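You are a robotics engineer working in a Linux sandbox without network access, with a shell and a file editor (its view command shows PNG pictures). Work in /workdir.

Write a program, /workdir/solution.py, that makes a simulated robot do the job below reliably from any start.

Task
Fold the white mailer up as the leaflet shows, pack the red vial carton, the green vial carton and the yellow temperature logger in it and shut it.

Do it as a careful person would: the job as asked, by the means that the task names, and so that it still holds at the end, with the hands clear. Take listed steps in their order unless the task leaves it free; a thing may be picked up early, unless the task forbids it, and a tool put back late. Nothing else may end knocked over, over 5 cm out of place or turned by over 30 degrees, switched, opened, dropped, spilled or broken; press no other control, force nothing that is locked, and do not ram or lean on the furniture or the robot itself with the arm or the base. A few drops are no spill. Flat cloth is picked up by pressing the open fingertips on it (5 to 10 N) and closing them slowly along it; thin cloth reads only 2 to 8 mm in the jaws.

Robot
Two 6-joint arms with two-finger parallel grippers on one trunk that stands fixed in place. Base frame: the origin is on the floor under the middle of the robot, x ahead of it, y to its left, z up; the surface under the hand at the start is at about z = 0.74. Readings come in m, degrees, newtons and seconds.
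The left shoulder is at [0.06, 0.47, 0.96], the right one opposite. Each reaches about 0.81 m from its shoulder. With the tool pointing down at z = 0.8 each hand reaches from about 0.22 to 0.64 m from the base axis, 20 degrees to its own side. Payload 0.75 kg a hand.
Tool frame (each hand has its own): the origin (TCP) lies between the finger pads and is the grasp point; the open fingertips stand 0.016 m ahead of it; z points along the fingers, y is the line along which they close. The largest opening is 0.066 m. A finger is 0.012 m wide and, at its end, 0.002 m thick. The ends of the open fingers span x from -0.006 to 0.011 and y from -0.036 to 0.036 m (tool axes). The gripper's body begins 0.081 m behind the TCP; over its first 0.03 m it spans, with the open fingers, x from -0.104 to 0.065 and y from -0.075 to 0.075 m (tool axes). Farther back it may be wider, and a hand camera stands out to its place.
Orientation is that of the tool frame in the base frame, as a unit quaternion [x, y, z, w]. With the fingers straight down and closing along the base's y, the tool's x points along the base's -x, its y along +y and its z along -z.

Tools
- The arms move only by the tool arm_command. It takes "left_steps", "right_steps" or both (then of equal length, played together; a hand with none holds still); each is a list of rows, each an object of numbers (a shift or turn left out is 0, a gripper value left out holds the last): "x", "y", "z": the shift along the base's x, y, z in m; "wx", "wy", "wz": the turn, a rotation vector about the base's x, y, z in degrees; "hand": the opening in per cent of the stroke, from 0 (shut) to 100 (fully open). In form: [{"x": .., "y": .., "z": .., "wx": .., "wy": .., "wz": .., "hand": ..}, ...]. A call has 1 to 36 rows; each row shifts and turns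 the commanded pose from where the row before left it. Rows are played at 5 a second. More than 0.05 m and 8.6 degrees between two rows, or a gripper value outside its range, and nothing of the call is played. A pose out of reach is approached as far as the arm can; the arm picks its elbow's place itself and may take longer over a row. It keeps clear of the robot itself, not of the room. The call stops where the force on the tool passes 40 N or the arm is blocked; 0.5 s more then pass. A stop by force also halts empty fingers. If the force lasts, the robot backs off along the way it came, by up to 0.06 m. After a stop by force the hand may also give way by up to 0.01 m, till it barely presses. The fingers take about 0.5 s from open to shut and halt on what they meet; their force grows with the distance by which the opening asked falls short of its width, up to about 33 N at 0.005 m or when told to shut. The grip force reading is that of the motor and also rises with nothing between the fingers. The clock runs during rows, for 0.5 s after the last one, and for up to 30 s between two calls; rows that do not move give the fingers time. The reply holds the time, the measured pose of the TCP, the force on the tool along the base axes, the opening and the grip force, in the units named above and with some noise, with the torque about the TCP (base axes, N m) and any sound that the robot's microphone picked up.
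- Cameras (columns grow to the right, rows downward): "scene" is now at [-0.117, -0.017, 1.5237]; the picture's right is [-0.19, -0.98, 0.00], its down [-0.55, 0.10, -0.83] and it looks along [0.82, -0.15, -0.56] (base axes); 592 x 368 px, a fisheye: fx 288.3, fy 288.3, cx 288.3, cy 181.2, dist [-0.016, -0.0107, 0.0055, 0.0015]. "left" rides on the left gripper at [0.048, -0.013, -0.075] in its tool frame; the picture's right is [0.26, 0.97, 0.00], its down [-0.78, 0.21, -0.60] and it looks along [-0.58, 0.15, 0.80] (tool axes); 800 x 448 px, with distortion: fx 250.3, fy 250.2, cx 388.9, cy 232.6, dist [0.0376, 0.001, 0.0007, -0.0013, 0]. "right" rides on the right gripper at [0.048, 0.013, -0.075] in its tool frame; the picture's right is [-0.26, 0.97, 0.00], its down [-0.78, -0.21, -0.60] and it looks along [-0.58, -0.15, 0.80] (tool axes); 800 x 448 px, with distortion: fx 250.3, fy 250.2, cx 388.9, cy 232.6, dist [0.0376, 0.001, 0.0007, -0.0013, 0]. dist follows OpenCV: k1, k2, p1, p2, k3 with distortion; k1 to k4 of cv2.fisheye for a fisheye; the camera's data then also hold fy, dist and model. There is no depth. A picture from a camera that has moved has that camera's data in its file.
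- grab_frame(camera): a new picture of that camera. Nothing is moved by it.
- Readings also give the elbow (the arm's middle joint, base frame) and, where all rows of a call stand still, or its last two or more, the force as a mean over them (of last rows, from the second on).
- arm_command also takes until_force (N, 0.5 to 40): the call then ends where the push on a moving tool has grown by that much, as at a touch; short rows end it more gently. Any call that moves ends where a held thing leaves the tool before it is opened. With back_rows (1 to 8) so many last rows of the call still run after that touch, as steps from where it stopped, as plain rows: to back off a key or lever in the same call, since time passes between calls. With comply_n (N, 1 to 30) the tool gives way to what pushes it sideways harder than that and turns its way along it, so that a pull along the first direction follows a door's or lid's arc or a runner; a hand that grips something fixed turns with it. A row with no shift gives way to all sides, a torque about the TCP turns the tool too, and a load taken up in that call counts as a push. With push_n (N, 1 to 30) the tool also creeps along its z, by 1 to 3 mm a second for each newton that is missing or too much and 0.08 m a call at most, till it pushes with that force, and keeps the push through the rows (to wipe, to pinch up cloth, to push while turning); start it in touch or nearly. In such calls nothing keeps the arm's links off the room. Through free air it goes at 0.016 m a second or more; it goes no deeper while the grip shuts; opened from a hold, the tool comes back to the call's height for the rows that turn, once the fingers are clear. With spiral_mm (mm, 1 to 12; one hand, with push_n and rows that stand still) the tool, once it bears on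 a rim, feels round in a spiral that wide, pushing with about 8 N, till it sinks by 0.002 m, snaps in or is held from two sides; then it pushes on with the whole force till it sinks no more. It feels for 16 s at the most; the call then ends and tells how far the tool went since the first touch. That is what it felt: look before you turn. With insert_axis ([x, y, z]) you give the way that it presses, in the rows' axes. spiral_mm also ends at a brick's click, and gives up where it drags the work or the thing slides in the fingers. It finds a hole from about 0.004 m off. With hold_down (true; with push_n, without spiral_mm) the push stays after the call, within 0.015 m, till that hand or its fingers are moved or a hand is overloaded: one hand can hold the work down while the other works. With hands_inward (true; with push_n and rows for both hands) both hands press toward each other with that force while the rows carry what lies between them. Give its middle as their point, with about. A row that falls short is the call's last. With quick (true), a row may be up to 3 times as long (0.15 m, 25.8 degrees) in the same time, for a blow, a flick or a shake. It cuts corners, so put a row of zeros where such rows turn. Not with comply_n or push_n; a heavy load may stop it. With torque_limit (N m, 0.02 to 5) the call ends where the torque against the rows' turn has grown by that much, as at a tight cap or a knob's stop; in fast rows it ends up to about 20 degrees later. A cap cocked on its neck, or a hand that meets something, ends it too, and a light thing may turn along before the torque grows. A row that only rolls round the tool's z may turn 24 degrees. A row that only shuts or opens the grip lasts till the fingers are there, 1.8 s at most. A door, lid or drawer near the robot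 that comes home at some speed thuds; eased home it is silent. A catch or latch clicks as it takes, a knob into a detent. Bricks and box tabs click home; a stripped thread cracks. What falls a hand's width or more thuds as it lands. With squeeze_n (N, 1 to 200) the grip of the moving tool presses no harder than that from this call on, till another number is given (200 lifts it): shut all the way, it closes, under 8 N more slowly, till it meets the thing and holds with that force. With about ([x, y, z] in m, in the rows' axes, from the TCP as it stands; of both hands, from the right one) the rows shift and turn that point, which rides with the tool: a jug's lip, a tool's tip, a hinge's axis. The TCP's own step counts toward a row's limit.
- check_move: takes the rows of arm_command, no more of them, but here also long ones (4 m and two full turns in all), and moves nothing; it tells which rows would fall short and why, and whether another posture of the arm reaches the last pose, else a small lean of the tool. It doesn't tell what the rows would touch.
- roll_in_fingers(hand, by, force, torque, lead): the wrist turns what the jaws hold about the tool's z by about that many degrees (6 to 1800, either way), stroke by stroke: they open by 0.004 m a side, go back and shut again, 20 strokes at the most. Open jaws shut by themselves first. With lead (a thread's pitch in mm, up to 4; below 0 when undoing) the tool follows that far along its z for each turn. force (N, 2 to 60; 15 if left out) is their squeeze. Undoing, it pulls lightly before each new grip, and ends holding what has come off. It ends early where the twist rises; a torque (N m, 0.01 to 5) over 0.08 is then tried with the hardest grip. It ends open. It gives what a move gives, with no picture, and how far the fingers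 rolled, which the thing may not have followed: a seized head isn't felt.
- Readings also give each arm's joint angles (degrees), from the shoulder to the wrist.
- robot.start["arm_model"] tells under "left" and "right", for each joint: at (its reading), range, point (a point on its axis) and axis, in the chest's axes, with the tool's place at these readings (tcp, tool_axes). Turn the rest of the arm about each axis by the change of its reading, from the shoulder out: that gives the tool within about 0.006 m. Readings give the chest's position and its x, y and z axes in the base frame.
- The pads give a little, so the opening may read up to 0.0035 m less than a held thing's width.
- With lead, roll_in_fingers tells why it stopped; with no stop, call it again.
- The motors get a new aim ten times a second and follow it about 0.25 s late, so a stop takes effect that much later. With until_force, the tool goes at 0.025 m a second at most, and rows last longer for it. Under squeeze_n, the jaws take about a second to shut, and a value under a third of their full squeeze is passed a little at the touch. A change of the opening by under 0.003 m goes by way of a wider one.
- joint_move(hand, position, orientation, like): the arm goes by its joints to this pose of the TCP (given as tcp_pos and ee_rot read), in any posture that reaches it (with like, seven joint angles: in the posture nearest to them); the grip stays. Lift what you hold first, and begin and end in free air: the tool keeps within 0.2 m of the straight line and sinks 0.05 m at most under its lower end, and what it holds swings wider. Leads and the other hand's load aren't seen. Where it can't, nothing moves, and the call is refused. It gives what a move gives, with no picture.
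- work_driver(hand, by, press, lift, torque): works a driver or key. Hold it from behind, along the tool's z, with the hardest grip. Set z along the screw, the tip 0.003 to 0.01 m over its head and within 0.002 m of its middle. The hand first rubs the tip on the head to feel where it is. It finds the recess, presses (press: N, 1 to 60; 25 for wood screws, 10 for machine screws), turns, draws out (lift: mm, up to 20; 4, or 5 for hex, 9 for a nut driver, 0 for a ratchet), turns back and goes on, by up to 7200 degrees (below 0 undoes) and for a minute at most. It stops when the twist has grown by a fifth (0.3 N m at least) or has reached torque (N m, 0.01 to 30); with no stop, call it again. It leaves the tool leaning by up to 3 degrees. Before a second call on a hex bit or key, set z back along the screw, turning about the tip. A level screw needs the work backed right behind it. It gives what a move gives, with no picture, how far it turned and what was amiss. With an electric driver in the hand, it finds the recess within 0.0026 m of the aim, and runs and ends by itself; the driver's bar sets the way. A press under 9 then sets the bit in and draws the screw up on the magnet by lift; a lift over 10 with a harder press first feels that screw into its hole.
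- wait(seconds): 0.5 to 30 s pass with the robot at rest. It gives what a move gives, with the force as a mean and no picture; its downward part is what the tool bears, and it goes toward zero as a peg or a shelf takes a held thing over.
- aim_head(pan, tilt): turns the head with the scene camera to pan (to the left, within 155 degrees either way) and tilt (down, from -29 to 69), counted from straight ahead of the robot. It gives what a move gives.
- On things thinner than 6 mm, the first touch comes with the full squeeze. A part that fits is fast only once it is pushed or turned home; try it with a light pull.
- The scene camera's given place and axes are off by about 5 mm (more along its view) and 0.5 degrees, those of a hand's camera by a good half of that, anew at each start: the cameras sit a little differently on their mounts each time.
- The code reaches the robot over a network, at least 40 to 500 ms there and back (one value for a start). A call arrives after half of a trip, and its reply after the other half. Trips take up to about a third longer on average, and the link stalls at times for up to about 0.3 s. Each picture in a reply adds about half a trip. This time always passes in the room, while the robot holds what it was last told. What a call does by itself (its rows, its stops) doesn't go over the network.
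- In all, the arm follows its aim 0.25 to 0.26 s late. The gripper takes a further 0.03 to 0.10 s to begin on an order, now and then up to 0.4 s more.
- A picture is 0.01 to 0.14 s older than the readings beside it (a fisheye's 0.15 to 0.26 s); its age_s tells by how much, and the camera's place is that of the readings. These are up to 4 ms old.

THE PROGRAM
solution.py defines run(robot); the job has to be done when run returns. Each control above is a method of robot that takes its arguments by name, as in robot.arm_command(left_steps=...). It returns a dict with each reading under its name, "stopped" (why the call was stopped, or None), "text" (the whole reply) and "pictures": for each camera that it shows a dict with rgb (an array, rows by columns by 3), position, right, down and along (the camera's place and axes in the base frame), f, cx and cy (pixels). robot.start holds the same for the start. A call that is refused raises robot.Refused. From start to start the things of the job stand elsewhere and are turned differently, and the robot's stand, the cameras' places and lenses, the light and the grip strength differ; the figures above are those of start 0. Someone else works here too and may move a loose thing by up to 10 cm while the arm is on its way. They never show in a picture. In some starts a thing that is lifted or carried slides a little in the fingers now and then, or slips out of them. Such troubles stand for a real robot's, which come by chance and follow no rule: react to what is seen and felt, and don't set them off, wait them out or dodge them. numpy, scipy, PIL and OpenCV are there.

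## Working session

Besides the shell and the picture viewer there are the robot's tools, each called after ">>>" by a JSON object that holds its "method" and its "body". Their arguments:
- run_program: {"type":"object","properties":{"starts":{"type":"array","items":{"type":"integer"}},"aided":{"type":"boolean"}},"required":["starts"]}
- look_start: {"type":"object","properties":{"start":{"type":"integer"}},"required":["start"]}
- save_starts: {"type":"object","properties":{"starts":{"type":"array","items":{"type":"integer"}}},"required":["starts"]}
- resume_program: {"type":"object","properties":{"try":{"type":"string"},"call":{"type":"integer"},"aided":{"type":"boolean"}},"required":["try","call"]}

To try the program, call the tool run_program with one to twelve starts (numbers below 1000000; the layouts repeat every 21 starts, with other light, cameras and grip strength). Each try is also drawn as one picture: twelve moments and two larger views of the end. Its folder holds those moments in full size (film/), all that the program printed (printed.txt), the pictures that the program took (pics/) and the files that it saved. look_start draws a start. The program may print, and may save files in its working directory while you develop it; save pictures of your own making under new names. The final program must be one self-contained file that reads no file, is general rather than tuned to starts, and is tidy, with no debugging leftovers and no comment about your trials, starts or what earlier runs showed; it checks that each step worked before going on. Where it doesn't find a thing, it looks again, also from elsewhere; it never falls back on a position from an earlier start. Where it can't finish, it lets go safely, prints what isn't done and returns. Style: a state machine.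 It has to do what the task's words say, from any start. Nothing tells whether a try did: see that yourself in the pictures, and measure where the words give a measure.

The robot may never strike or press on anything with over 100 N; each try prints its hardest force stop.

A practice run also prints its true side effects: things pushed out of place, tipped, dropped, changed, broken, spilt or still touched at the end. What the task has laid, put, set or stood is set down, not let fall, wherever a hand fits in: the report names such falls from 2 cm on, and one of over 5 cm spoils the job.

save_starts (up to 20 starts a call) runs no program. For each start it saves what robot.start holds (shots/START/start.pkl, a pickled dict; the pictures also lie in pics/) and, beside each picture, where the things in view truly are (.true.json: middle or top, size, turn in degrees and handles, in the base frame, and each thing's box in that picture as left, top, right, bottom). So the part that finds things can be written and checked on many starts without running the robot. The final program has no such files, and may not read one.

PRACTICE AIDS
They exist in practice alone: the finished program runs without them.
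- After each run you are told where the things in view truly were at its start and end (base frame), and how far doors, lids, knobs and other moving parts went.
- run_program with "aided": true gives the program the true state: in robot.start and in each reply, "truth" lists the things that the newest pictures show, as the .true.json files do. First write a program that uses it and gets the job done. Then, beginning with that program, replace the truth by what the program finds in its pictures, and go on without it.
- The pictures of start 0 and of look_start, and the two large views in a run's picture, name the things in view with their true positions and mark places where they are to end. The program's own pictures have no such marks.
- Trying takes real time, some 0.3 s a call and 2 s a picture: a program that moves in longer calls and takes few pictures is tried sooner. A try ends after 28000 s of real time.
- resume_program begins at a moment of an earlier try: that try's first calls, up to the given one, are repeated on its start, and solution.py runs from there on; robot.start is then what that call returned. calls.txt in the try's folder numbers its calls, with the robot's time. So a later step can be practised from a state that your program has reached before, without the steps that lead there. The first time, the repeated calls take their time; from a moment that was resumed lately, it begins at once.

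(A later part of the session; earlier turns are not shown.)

```bash
cd /workdir; awk '/== right side/,/== left side @496/' runs/083_start2/trace.txt | cut -c1-230 | grep -v "watch/travel\|travel/grip"
```

```text
== right side @404 t590
405 release/leave_inside L -3,40,6 off -2,-1,-1 F 7,-10,-4 w50.6
406 leave_inside/grip L -4,40,6 off -2,-1,-1 F 7,-9,-4 w29.8
407 leave_inside/let_go
408 leave_inside/let_go L -2,67,117 off -0,1,-8 F 3,-6,-5 w29.8
  #33 q0.94 box 384,-43,-2 moved -1,0,0  ERR 5,-2,-0.5 
415 lower/travel L -23,221,165 off -10,-68,-13 F -8,4,3 w29.5
416 lower/travel L -3,55,82 off 19,-166,-83 F -9,11,2 w29.5
417 stand_inside/lower L -1,38,8 off -1,0,-2 F 2,-2,4 w29.5
418 lower/settle L -0,40,6 off -0,2,-4 F -10,13,3 w29.5
419 stand_inside/grip L -0,40,6 off -0,2,-4 F -10,12,3 w50.7
420 stand_inside/grip L -1,41,6 off -1,3,-4 F -10,12,3 w39.6
421 take_hold/stand_inside L 1,40,6 off 1,2,1 F -3,2,27 w39.6 back=88
  #34 q0.94 box 385,-44,-2 moved 1,-1,-0  ERR 5,-2,-0.6 
424 come/travel R 189,-295,161 off 180,-6,-26 F -8,-3,2 w66.0
425 come/travel R -3,-216,91 off -191,79,-70 F -8,-6,1 w66.0
426 lock_side/rub_side R -0,-199,18 off -0,0,0 F -7,-6,4 w66.0
427 lock_side/rub_side R -0,-197,6 off -0,0,0 F -7,-6,10 w66.0
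428 lock_side/rub_side L 0,41,6 off 1,2,1 F -4,4,27 w39.7 R -2,-153,91 off -2,-2,-5 F 0,-2,-7 w66.0 Router=28 Rtop=16 Rinner=14
429 lock_side/rub_side R -0,-192,66 off -0,0,-1 F 7,6,-2 w66.0 Router=6 Rtop=4 Rinner=4
  #35 q0.94 box 384,-44,-3 moved -0,-0,-0 Router=7 Rtop=1 Rinner=6 ERR 5,-2,-0.7 
432 lift_side/travel R -3,-244,167 off -4,-51,100 F 9,2,-5 w66.0
433 lift_side/travel R -1,-242,98 off 2,2,-69 F 3,1,3 w66.0
434 lock_side/lift_side R -0,-223,37 off -0,-0,0 F -6,-1,6 w66.0
435 lock_side/lift_side R -1,-96,93 off -1,-2,-2 F -4,-4,-6 w66.0 [white 380,-43,1,-92,0] Router=68 Rtop=8 Rinner=6
436 lock_side/lift_side L 0,40,6 off 2,2,1 F -3,4,26 w39.7 R -0,-241,69 off -0,-1,-1 F 0,1,4 w0.0
  #36 q0.93 box 385,-46,-3 moved 0,-2,0 Router=32 Rtop=2 Rinner=9 ERR 5,-3,-0.7 Rtop:-5
439 roll_side/travel R -3,-240,68 off -2,-1,-2 F -5,0,3 w0.0
440 lock_side/roll_side R 0,-99,79 off 0,-2,-3 F -6,-6,-1 w0.0 Router=83
441 lock_side/roll_side R -1,-76,45 off -1,1,1 F -7,-6,6 w42.4 Router=87 Rtop=94 Rinner=17
442 lock_side/roll_side L 0,42,6 off 2,1,1 F -3,3,26 w39.7 R 0,-81,21 off 0,5,5 F -2,1,12 w25.3 Router=89 Rtop=98 Rinner=63
443 lock_side/roll_side R 1,-89,20 off 1,3,2 F 9,11,0 w8.3 Rtop=70 Rinner=110
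444 roll_side/grip
445 roll_side/grip
<446> lock_side/roll_side heard: click, click
446 lock_side/roll_side R 1,-89,17 off 1,3,2 F -5,-4,15 w8.7 Rtop=80 Rinner=101
447 lock_side/roll_side R 1,-89,17 off -0,0,-4 F 1,-1,-8 w8.6
448 roll_side/grip
449 lock_side/roll_side R -1,-91,94 off -1,-1,-6 F -0,1,-6 w24.0
  #37 q0.95 box 386,-45,-2 moved 1,1,0 Router=89 Rtop=59 Rinner=95 ERR 6,-2,-0.3 Rinner:-5
== left side @454 t663
455 release/leave_inside L -1,40,6 off 1,1,-1 F 2,-2,-3 w39.5
456 leave_inside/grip
457 leave_inside/let_go
458 leave_inside/let_go L -4,66,115 off -2,2,-10 F -0,-0,-7 w29.9
  #38 q0.96 box 385,-45,-2 moved -1,-0,0  ERR 5,-2,-0.3 Rtop:-20 Rinner:-5
465 lower/travel R -0,-192,140 off -10,98,-38 F -9,-4,2 w30.1
466 lower/travel L -11,290,179 off -0,1,1 F 7,-1,-5 w65.8 R -4,-43,162 off -3,149,21 F -9,-8,-0 w30.1
467 lower/travel L -11,290,179 off -0,1,2 F 6,-1,-6 w65.8 R 0,-39,87 off 4,3,-75 F 2,2,4 w30.1
468 stand_inside/lower R -1,-26,8 off -1,-1,-2 F 2,1,4 w30.1
469 lower/settle R 0,-26,7 off 0,-1,-3 F 4,3,-5 w30.1
470 stand_inside/grip R -0,-26,7 off -0,-1,-3 F 1,0,-4 w51.2
471 stand_inside/grip L -12,290,180 off -0,1,2 F 3,-1,-4 w65.8
472 take_hold/stand_inside R -2,-27,3 off -2,-2,-2 F -1,-3,22 w39.8
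  #39 q0.97 box 385,-44,-2 moved -0,1,0  ERR 5,-2,-0.2 Rtop:-20 Rinner:-5
475 come/travel L -4,216,91 off 6,-73,-87 F -8,6,3 w65.8 R -2,-27,3 off -2,-2,-2 F -2,-3,25 w39.8
476 lock_side/rub_side L -1,199,17 off -1,-0,-0 F -7,7,3 w65.8
477 lock_side/rub_side L 0,197,8 off 0,-0,2 F -11,11,12 w65.9
478 rub_side/settle L 0,197,8 off 0,-0,2 F -2,3,22 w65.9
479 rub_side/settle L 0,197,8 off 0,-0,2 F -3,2,22 w65.9
480 lock_side/rub_side L -4,152,89 off -4,1,-7 F 2,-1,-7 w66.0 R -2,-28,3 off -2,-2,-2 F -1,-3,25 w39.8 Louter=27 Ltop=17 Linner=17
481 lock_side/rub_side L -1,194,63 off -1,1,-4 F 10,-9,-4 w65.9 Louter=6 Ltop=5 Linner=6
  #40 q0.90 box 385,-43,-2 moved 0,1,-0 Louter=6 Ltop=7 Linner=4 ERR 6,-0,-0.6 Rtop:-20 Rinner:-5
484 lift_side/travel L -2,243,164 off -1,51,96 F 9,-4,-5 w65.9
485 lift_side/travel L -1,243,98 off 1,0,-66 F 2,0,4 w65.9
486 lock_side/lift_side L 0,223,35 off 0,0,-1 F -7,3,6 w65.9
487 lift_side/settle L 0,222,36 off 0,-1,-1 F -3,0,-5 w65.9
488 lock_side/lift_side L 1,96,93 off 1,2,-3 F 0,3,-3 w65.7 Louter=67 Ltop=8
489 lock_side/lift_side L 0,240,69 off 0,-0,-1 F 2,-2,3 w0.0 Louter=30
  #41 q0.77 box 385,-45,-2 moved 0,-2,0 Louter=31 Ltop=5 Linner=6 ERR 6,-2,-0.3 Rtop:-20 Rinner:-5
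492 roll_side/travel L -0,241,67 off -1,-0,-3 F 3,0,2 w0.0
493 lock_side/roll_side L 0,99,79 off 0,2,-3 F -6,8,3 w0.0 Louter=84 Linner=8
494 lock_side/roll_side L -0,77,46 off -0,0,1 F -7,8,4 w42.2 Louter=88 Ltop=97 Linner=16
<495> lock_side/roll_side stopped in row 4 (left hand): the held thing left the tool; the commanded pose is now the measured one
495 lock_side/roll_side L -2,78,27 off -2,-8,11 F 8,-11,-3 w34.6 Louter=90 Ltop=99 Linner=45
== left side @496 t723
```

```bash
cd /workdir; for s in 0 5; do echo START $s; grep "roll_side" runs/083_start$s/trace.txt | cut -c1-200 | grep -v "/travel"; done
```

```text
START 0
407 lock_side/roll_side R 0,-99,78 off 0,-2,-4 F -2,-4,-4 w0.1 Router=83 Rtop=10 Rinner=7
408 lock_side/roll_side L -1,42,1 off -1,1,-4 F -2,3,24 w39.8 R 2,-76,46 off 2,1,1 F -7,-4,5 w41.7 Router=90 Rtop=70 Rinner=42
409 lock_side/roll_side R 0,-80,21 off 0,6,5 F -1,4,11 w24.6 Rtop=98 Rinner=64
410 lock_side/roll_side R 1,-87,22 off 1,5,4 F 2,9,4 w9.0 Rtop=69 Rinner=111
411 roll_side/grip
412 roll_side/grip
413 lock_side/roll_side
414 lock_side/roll_side R 1,-87,22 off 1,5,9 F -8,-5,26 w8.4
<415> lock_side/roll_side heard: click, click
415 lock_side/roll_side L -1,42,1 off -0,1,-4 F -2,2,22 w39.8 R 1,-87,21 off 1,5,9 F -0,4,34 w8.4 Rtop=80 Rinner=101
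416 lock_side/roll_side R 1,-87,21 off -0,0,-3 F 7,6,-9 w8.4
417 roll_side/grip L -1,41,1 off -1,1,-4 F -2,3,24 w39.8 R -2,-88,20 off -3,-1,-4 F 8,8,-5 w23.7
418 lock_side/roll_side R -1,-92,94 off -1,-2,-6 F -2,-0,-7 w23.7
469 lock_side/roll_side L 0,99,80 off 0,2,-2 F -6,8,4 w0.2 Ltop=10 Louter=83 Linner=9
470 lock_side/roll_side L -1,76,45 off -1,-1,0 F -8,9,4 w41.6 Ltop=95 Louter=88 Linner=16
471 lock_side/roll_side L -0,81,26 off -0,-5,10 F -3,2,16 w23.2 Ltop=98 Louter=90 Linner=61
472 lock_side/roll_side L 0,85,27 off 0,-7,9 F 3,-8,4 w15.0 Ltop=74 Linner=96
473 roll_side/grip Linner=97
474 roll_side/grip
475 lock_side/roll_side
476 lock_side/roll_side Ltop=73
477 lock_side/roll_side L 1,85,25 off 1,-7,13 F -2,-2,29 w14.9
478 lock_side/roll_side Ltop=71 Linner=101
479 roll_side/grip L 1,85,24 off 0,-0,-4 F 6,-9,2 w24.3 Ltop=73 Louter=89 Linner=92
480 lock_side/roll_side L -0,83,51 off -0,3,-9 F 9,-8,-7 w38.4 Ltop=53 Louter=80 Linner=59
481 lock_side/roll_side L -0,78,43 off -0,1,-2 F -8,9,4 w41.5 Ltop=59 Louter=82 Linner=63
482 lock_side/roll_side L 2,82,25 off 2,-4,9 F -2,1,13 w24.0 Ltop=73 Louter=89 Linner=89
483 lock_side/roll_side L 2,88,25 off 2,-4,7 F 9,-15,4 w8.5 R -1,-28,2 off -0,-1,-3 F -2,-1,24 w40.1 Ltop=69 Louter=90 Linner=111
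484 roll_side/grip
485 roll_side/grip
<486> lock_side/roll_side heard: click, click
486 lock_side/roll_side L 3,88,24 off 3,-4,9 F -8,10,20 w8.8 Ltop=80 Linner=100
487 lock_side/roll_side L 3,88,24 off -0,-0,-4 F 4,-8,-7 w8.8
488 roll_side/grip L 3,88,24 off -0,0,-4 F -3,4,0 w23.6
489 lock_side/roll_side L -1,92,92 off -1,2,-8 F 5,-6,-4 w23.6
START 5
449 lock_side/roll_side R -1,-100,79 off -1,-3,-3 F -3,-4,-2 w0.0 Router=83 Rtop=9 Rinner=8
450 lock_side/roll_side R -2,-77,43 off -2,-0,-1 F -4,-5,5 w42.5 Router=89 Rtop=98 Rinner=17
451 lock_side/roll_side R -0,-82,20 off -0,4,4 F -3,-1,10 w25.7 Rfe=89 Rinner=63 Rbe=89
452 lock_side/roll_side R -0,-86,21 off -0,6,3 F 3,7,1 w15.6 Router=90 Rtop=73 Rinner=99
453 roll_side/grip R 0,-90,21 off 0,2,3 F -2,2,-1 w8.7 Rtop=70 Rinner=110
454 roll_side/grip
<455> lock_side/roll_side heard: click, click
455 lock_side/roll_side R 1,-90,14 off 1,2,-1 F -6,-4,12 w8.9 [white 378,-42,1,-92,0] Rtop=80 Rinner=100
456 lock_side/roll_side L -1,39,5 off 0,-1,0 F -2,4,26 w39.8 R -0,-90,15 off -1,-0,-3 F -2,-3,-8 w8.8
457 roll_side/grip
458 lock_side/roll_side R -1,-92,95 off -1,-2,-5 F -2,-2,-6 w23.8
501 lock_side/roll_side L 1,100,77 off 1,3,-5 F -8,10,2 w0.0 Louter=83 Ltop=9
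502 lock_side/roll_side L -0,76,46 off -0,-0,1 F -10,9,5 w41.8 Louter=87 Ltop=94 Linner=19
503 lock_side/roll_side L 3,82,28 off 3,-4,12 F -4,5,17 w24.8 R -1,-25,3 off -0,1,-2 F -0,-2,23 w40.7 Lfe=89 Louter=89 Ltop=98 Linner=60
504 lock_side/roll_side L 4,84,28 off 4,-8,10 F 12,-18,4 w19.9 Ltop=91 Linner=73
505 roll_side/grip
506 roll_side/grip Linner=75
507 lock_side/roll_side L 4,85,29 off 4,-7,14 F -2,1,21 w19.9 R -1,-25,3 off -0,1,-2 F -1,-1,24 w40.7 Ltop=89
508 lock_side/roll_side
509 lock_side/roll_side L 4,84,27 off 4,-8,15 F -11,12,28 w20.1 Ltop=87 Linner=77
510 lock_side/roll_side L 4,84,27 off -1,-0,-4 F 9,-13,-3 w19.0 R -1,-25,3 off -0,1,-2 F -2,-2,26 w40.7 Ltop=83 Linner=83
511 roll_side/grip L 4,84,28 off -0,-0,-3 F 4,-6,-4 w24.5 Linner=80
512 lock_side/roll_side L 1,83,52 off 1,3,-8 F 10,-8,-6 w38.3 R -1,-25,4 off -0,1,-1 F -0,-2,24 w40.7 Louter=80 Ltop=62 Linner=52 Lbe=89
513 lock_side/roll_side L -1,78,43 off -1,1,-2 F -9,10,5 w41.8 Louter=83 Ltop=68 Linner=57
514 lock_side/roll_side L 4,83,28 off 4,-3,11 F 0,-0,17 w24.3 R -1,-25,4 off 0,0,-1 F -1,-2,22 w40.9 Louter=89 Ltop=83 Linner=78
515 lock_side/roll_side L 5,89,28 off 5,-3,10 F 8,-12,5 w8.6 R -1,-25,4 off 0,0,-1 F -2,-1,25 w40.7 Ltop=70 Linner=110
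516 roll_side/grip R -1,-25,4 off 0,1,-1 F -0,-2,23 w40.7
517 roll_side/grip R -1,-25,4 off 0,1,-1 F -1,-2,25 w40.7
<518> lock_side/roll_side heard: click, click
518 lock_side/roll_side L 4,90,19 off 4,-2,4 F 6,-10,14 w9.1 Ltop=80 Linner=100
519 lock_side/roll_side L 4,89,18 off -1,-0,-5 F 9,-14,-4 w8.8
520 roll_side/grip L 3,90,18 off -1,1,-4 F -1,-1,-3 w23.9 R -1,-25,4 off 0,1,-1 F -1,-2,25 w40.7
521 lock_side/roll_side L -1,93,91 off -1,3,-9 F -2,2,-7 w23.9
```

```bash
cd /workdir; awk '/== left side @496/,0' runs/083_start2/trace.txt | cut -c1-230 | grep -v "watch/travel\|travel/grip" | head -60; cat runs/083_start2/printed.txt | head
```

```text
== left side @496 t723
497 recover/back_off L -2,79,28 off -0,0,1 F -5,5,1 w34.4
498 recover/back_off
499 back_off/grip L -1,78,29 off 0,-1,2 F -1,2,3 w48.5 Louter=88 Ltop=97 Linner=37
500 recover/back_off L -2,98,90 off -1,2,-8 F 9,-11,-5 w48.5 Louter=60 Ltop=62 Linner=24 Lbe=88
501 recover/back_off L -1,98,121 off -0,2,-8 F 0,-0,-7 w48.6 R -3,-27,3 off 0,-0,0 F 1,1,1 w39.8 Louter=50 Ltop=56 Linner=22
502 back_off/grip R -3,-27,4 off -1,0,0 F -5,-4,-0 w30.2
503 recover/back_off L -0,97,123 off 1,2,-5 F 2,-1,-5 w48.6 R -3,-45,68 off -0,-2,-7 F 9,9,-7 w30.2
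504 recover/back_off R -3,-45,98 off -0,-2,-6 F -1,-1,-8 w30.2
  #42 q0.72 box 386,-44,-2 moved 1,0,0 lid=-45 tuck=1 Lfe=107 Lbe=81 Louter=28 Ltop=2 Linner=3 Lwing=8 Router=89 Rwing=3 ERR 5,-1,-0.4 Lfe:+18 Louter:-21 Ltop:-53 Linner:-20 Rtop:-20 Lbe:-8 Rinner:-5
514 lower/travel L -12,289,180 off -1,1,3 F 4,-1,-4 w65.9 R -2,-191,140 off -9,98,-39 F -10,-4,2 w29.8
515 lower/travel R -4,-42,162 off -2,149,22 F -6,-8,1 w29.8
516 lower/travel R 1,-39,87 off 4,3,-76 F 2,1,5 w29.8
517 stand_inside/lower R -2,-26,8 off -2,-1,-2 F -0,-1,5 w29.8
518 lower/settle R 0,-25,7 off 0,0,-3 F 7,7,-3 w29.8
519 stand_inside/grip R 0,-25,7 off 0,0,-3 F 2,2,-4 w51.2
520 stand_inside/grip L -13,290,180 off -1,1,3 F 3,-0,-4 w65.9 R 0,-24,8 off 0,1,-2 F 8,9,-4 w39.4
521 take_hold/stand_inside R -2,-27,3 off -2,-2,-2 F -0,-2,22 w39.4
  #43 q0.78 box 386,-45,-1 moved -0,-1,0  ERR 5,-2,-0.1 Lfe:+16 Louter:+20 Rtop:-20 Rinner:-5
525 roll_side/travel L -4,243,67 off 6,-47,-110 F -7,4,5 w0.1
526 lock_side/roll_side L 1,99,80 off 1,2,-2 F -8,7,4 w0.1 Louter=66
<527> lock_side/roll_side stopped in row 7 (left hand): the force on the tool passed its limit at 40 N (the readings are from after the stop); the commanded pose is now the measured one
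527 lock_side/roll_side L 4,71,78 off 4,-6,33 F 6,-5,5 w41.4 R -2,-26,3 off -2,-2,-2 F -0,-1,5 w39.4 Lfe=150 Ltop=87 Linner=24 Lbe=140
!! the arm was stopped (stopped in row 7 (left hand): the force on the tool passed its limit at 40 N (the readings are from after the stop); the commanded pose is now the measured one)
== left side @527 t773
528 recover/back_off L 4,71,78 off 0,0,0 F 1,0,4 w41.4 Lfe=144 Lbe=136
529 recover/back_off Lfe=139 Lbe=131
530 back_off/grip L 5,69,82 off 0,-2,4 F -1,2,5 w55.0 Lfe=115 Louter=63 Lbe=112
531 recover/back_off L 3,110,133 off -0,2,-7 F 9,-9,-4 w55.3 Louter=50 Ltop=56 Linner=22 Lbe=90
532 recover/back_off L 3,110,163 off -1,3,-7 F -1,0,-6 w55.3 Lfe=90
533 back_off/grip [white 384,-43,1,-91,0]
534 recover/back_off L 3,110,165 off 0,2,-5 F 2,-2,-6 w55.3 R -2,-44,68 off -1,-2,-6 F 8,10,-5 w30.0
535 recover/back_off R -2,-44,98 off -0,-2,-6 F -1,-0,-6 w30.0
  #44 q0.89 box 389,-45,-1 moved 3,0,-0 lid=-44 tuck=2 Lfe=87 Lbe=83 Louter=57 Ltop=18 Linner=20 Lwing=6 Router=90 Rwing=3 ERR 5,-2,-0.4 Louter:+7 Ltop:-37 Rtop:-20 Lbe:-7 Rinner:-5
545 lower/travel L -13,289,179 off -0,1,2 F 5,0,-6 w65.9 R -4,-191,140 off -8,99,-39 F -10,-5,2 w30.1
546 lower/travel L -13,289,179 off -1,1,2 F 5,-0,-4 w65.9 R -4,-42,162 off 0,149,22 F -8,-9,-0 w30.1
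547 lower/travel R 0,-39,87 off 4,3,-75 F 1,1,4 w30.1
548 stand_inside/lower R -0,-25,9 off -0,0,-1 F 2,1,4 w30.1
549 lower/settle R -1,-26,8 off -1,-1,-2 F -3,-3,-5 w30.1
550 stand_inside/grip L -13,289,179 off -1,1,2 F 3,0,-4 w65.9 R -1,-26,8 off -1,-1,-2 F 3,1,-4 w50.8
551 stand_inside/grip R -1,-26,8 off -1,-1,-2 F 2,3,-3 w39.8
552 take_hold/stand_inside R -2,-28,3 off -2,-3,-2 F -1,-4,27 w39.8
  #45 q0.84 box 389,-45,-1 moved -0,-0,0  ERR 5,-2,-0.0 Louter:+5 Rtop:-20 Lbe:-7 Rinner:-5
556 roll_side/travel L -4,242,67 off 7,-47,-110 F -7,4,5 w0.0
557 lock_side/roll_side L 0,98,80 off 0,1,-2 F -7,7,4 w0.0 R -2,-27,3 off -2,-2,-2 F -7,-9,26 w39.8 Louter=67
<558> lock_side/roll_side stopped in row 7 (left hand): the force on the tool passed its limit at 40 N (the readings are from after the stop); the commanded pose is now the measured one
558 lock_side/roll_side L 4,70,78 off 4,-7,34 F 5,-6,-0 w41.7 R -2,-27,3 off -2,-2,-2 F 1,0,5 w39.8 Lfe=129 Ltop=85 Linner=25 Lbe=123
!! the arm was stopped (stopped in row 7 (left hand): the force on the tool passed its limit at 40 N (the readings are from after the stop); the commanded pose is now the measured one)
== left side @558 t819
559 recover/back_off Lfe=112 Lbe=109
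560 recover/back_off Lfe=109 Lbe=107
561 back_off/grip L 5,68,82 off 0,-2,4 F 1,-1,5 w55.1 Lfe=95 Louter=64 Lbe=95
562 recover/back_off L 2,108,135 off -1,1,-6 F 9,-10,-4 w55.8 Louter=50 Ltop=56 Linner=22 Lbe=87
563 recover/back_off L 3,109,165 off -1,2,-6 F 3,-2,-5 w55.8 Lfe=90
564 back_off/grip [white 387,-42,1,-91,0]
565 recover/back_off L 3,108,167 off -0,1,-4 F 4,-2,-4 w55.8 R -3,-44,69 off -1,-1,-6 F 9,9,-5 w30.0
566 recover/back_off R -3,-45,98 off -1,-2,-6 F -1,-0,-7 w30.0
  #46 q0.93 box 391,-46,-1 moved 2,-0,0 lid=-44 tuck=1 Lfe=81 Lbe=80 Louter=49 Ltop=45 Linner=32 Lwing=6 Router=92 Rwing=4 ERR 5,-3,-0.0 Lfe:-9 Ltop:-11 Linner:+10 Rtop:-20 Lbe:-7 Rinner:-5
576 lower/travel L -8,290,179 off -1,1,2 F 7,-1,-6 w65.4 R -5,-190,141 off -7,99,-37 F -10,-3,2 w30.1
577 lower/travel R -3,-42,162 off 2,148,21 F -7,-9,-1 w30.1
left side: it found no way there; nothing moved
@496 left side: the arm was stopped (stopped in row 7 (left hand): the force on the tool passed its limit at 40 N (the readings are from after the stop); the commanded pose is now the measured one)
@527 left side: the arm was stopped (stopped in row 7 (left hand): the force on the tool passed its limit at 40 N (the readings are from after the stop); the commanded pose is now the measured one)
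@558 left side: the arm was stopped (stopped in row 7 (left hand): the force on the tool passed its limit at 40 N (the readings are from after the stop); the commanded pose is now the measured one)
@589 left side: the arm was stopped (stopped in row 7 (left hand): the force on the tool passed its limit at 40 N (the readings are from after the stop); the commanded pose is now the measured one)
not done: left side, set sides, right wing, left wing, logger, green carton, red carton, shut
END left side 628 Lfe=89 Louter=66 Ltop=56 Linner=22 Rbe=90 back=89 front=90 Router=90 Rtop=80 Rwing=1 Lbe=90 lid=-44 Rinner=99 tuck=-1 Lwing=5 Rfe=90 cpu 48
```

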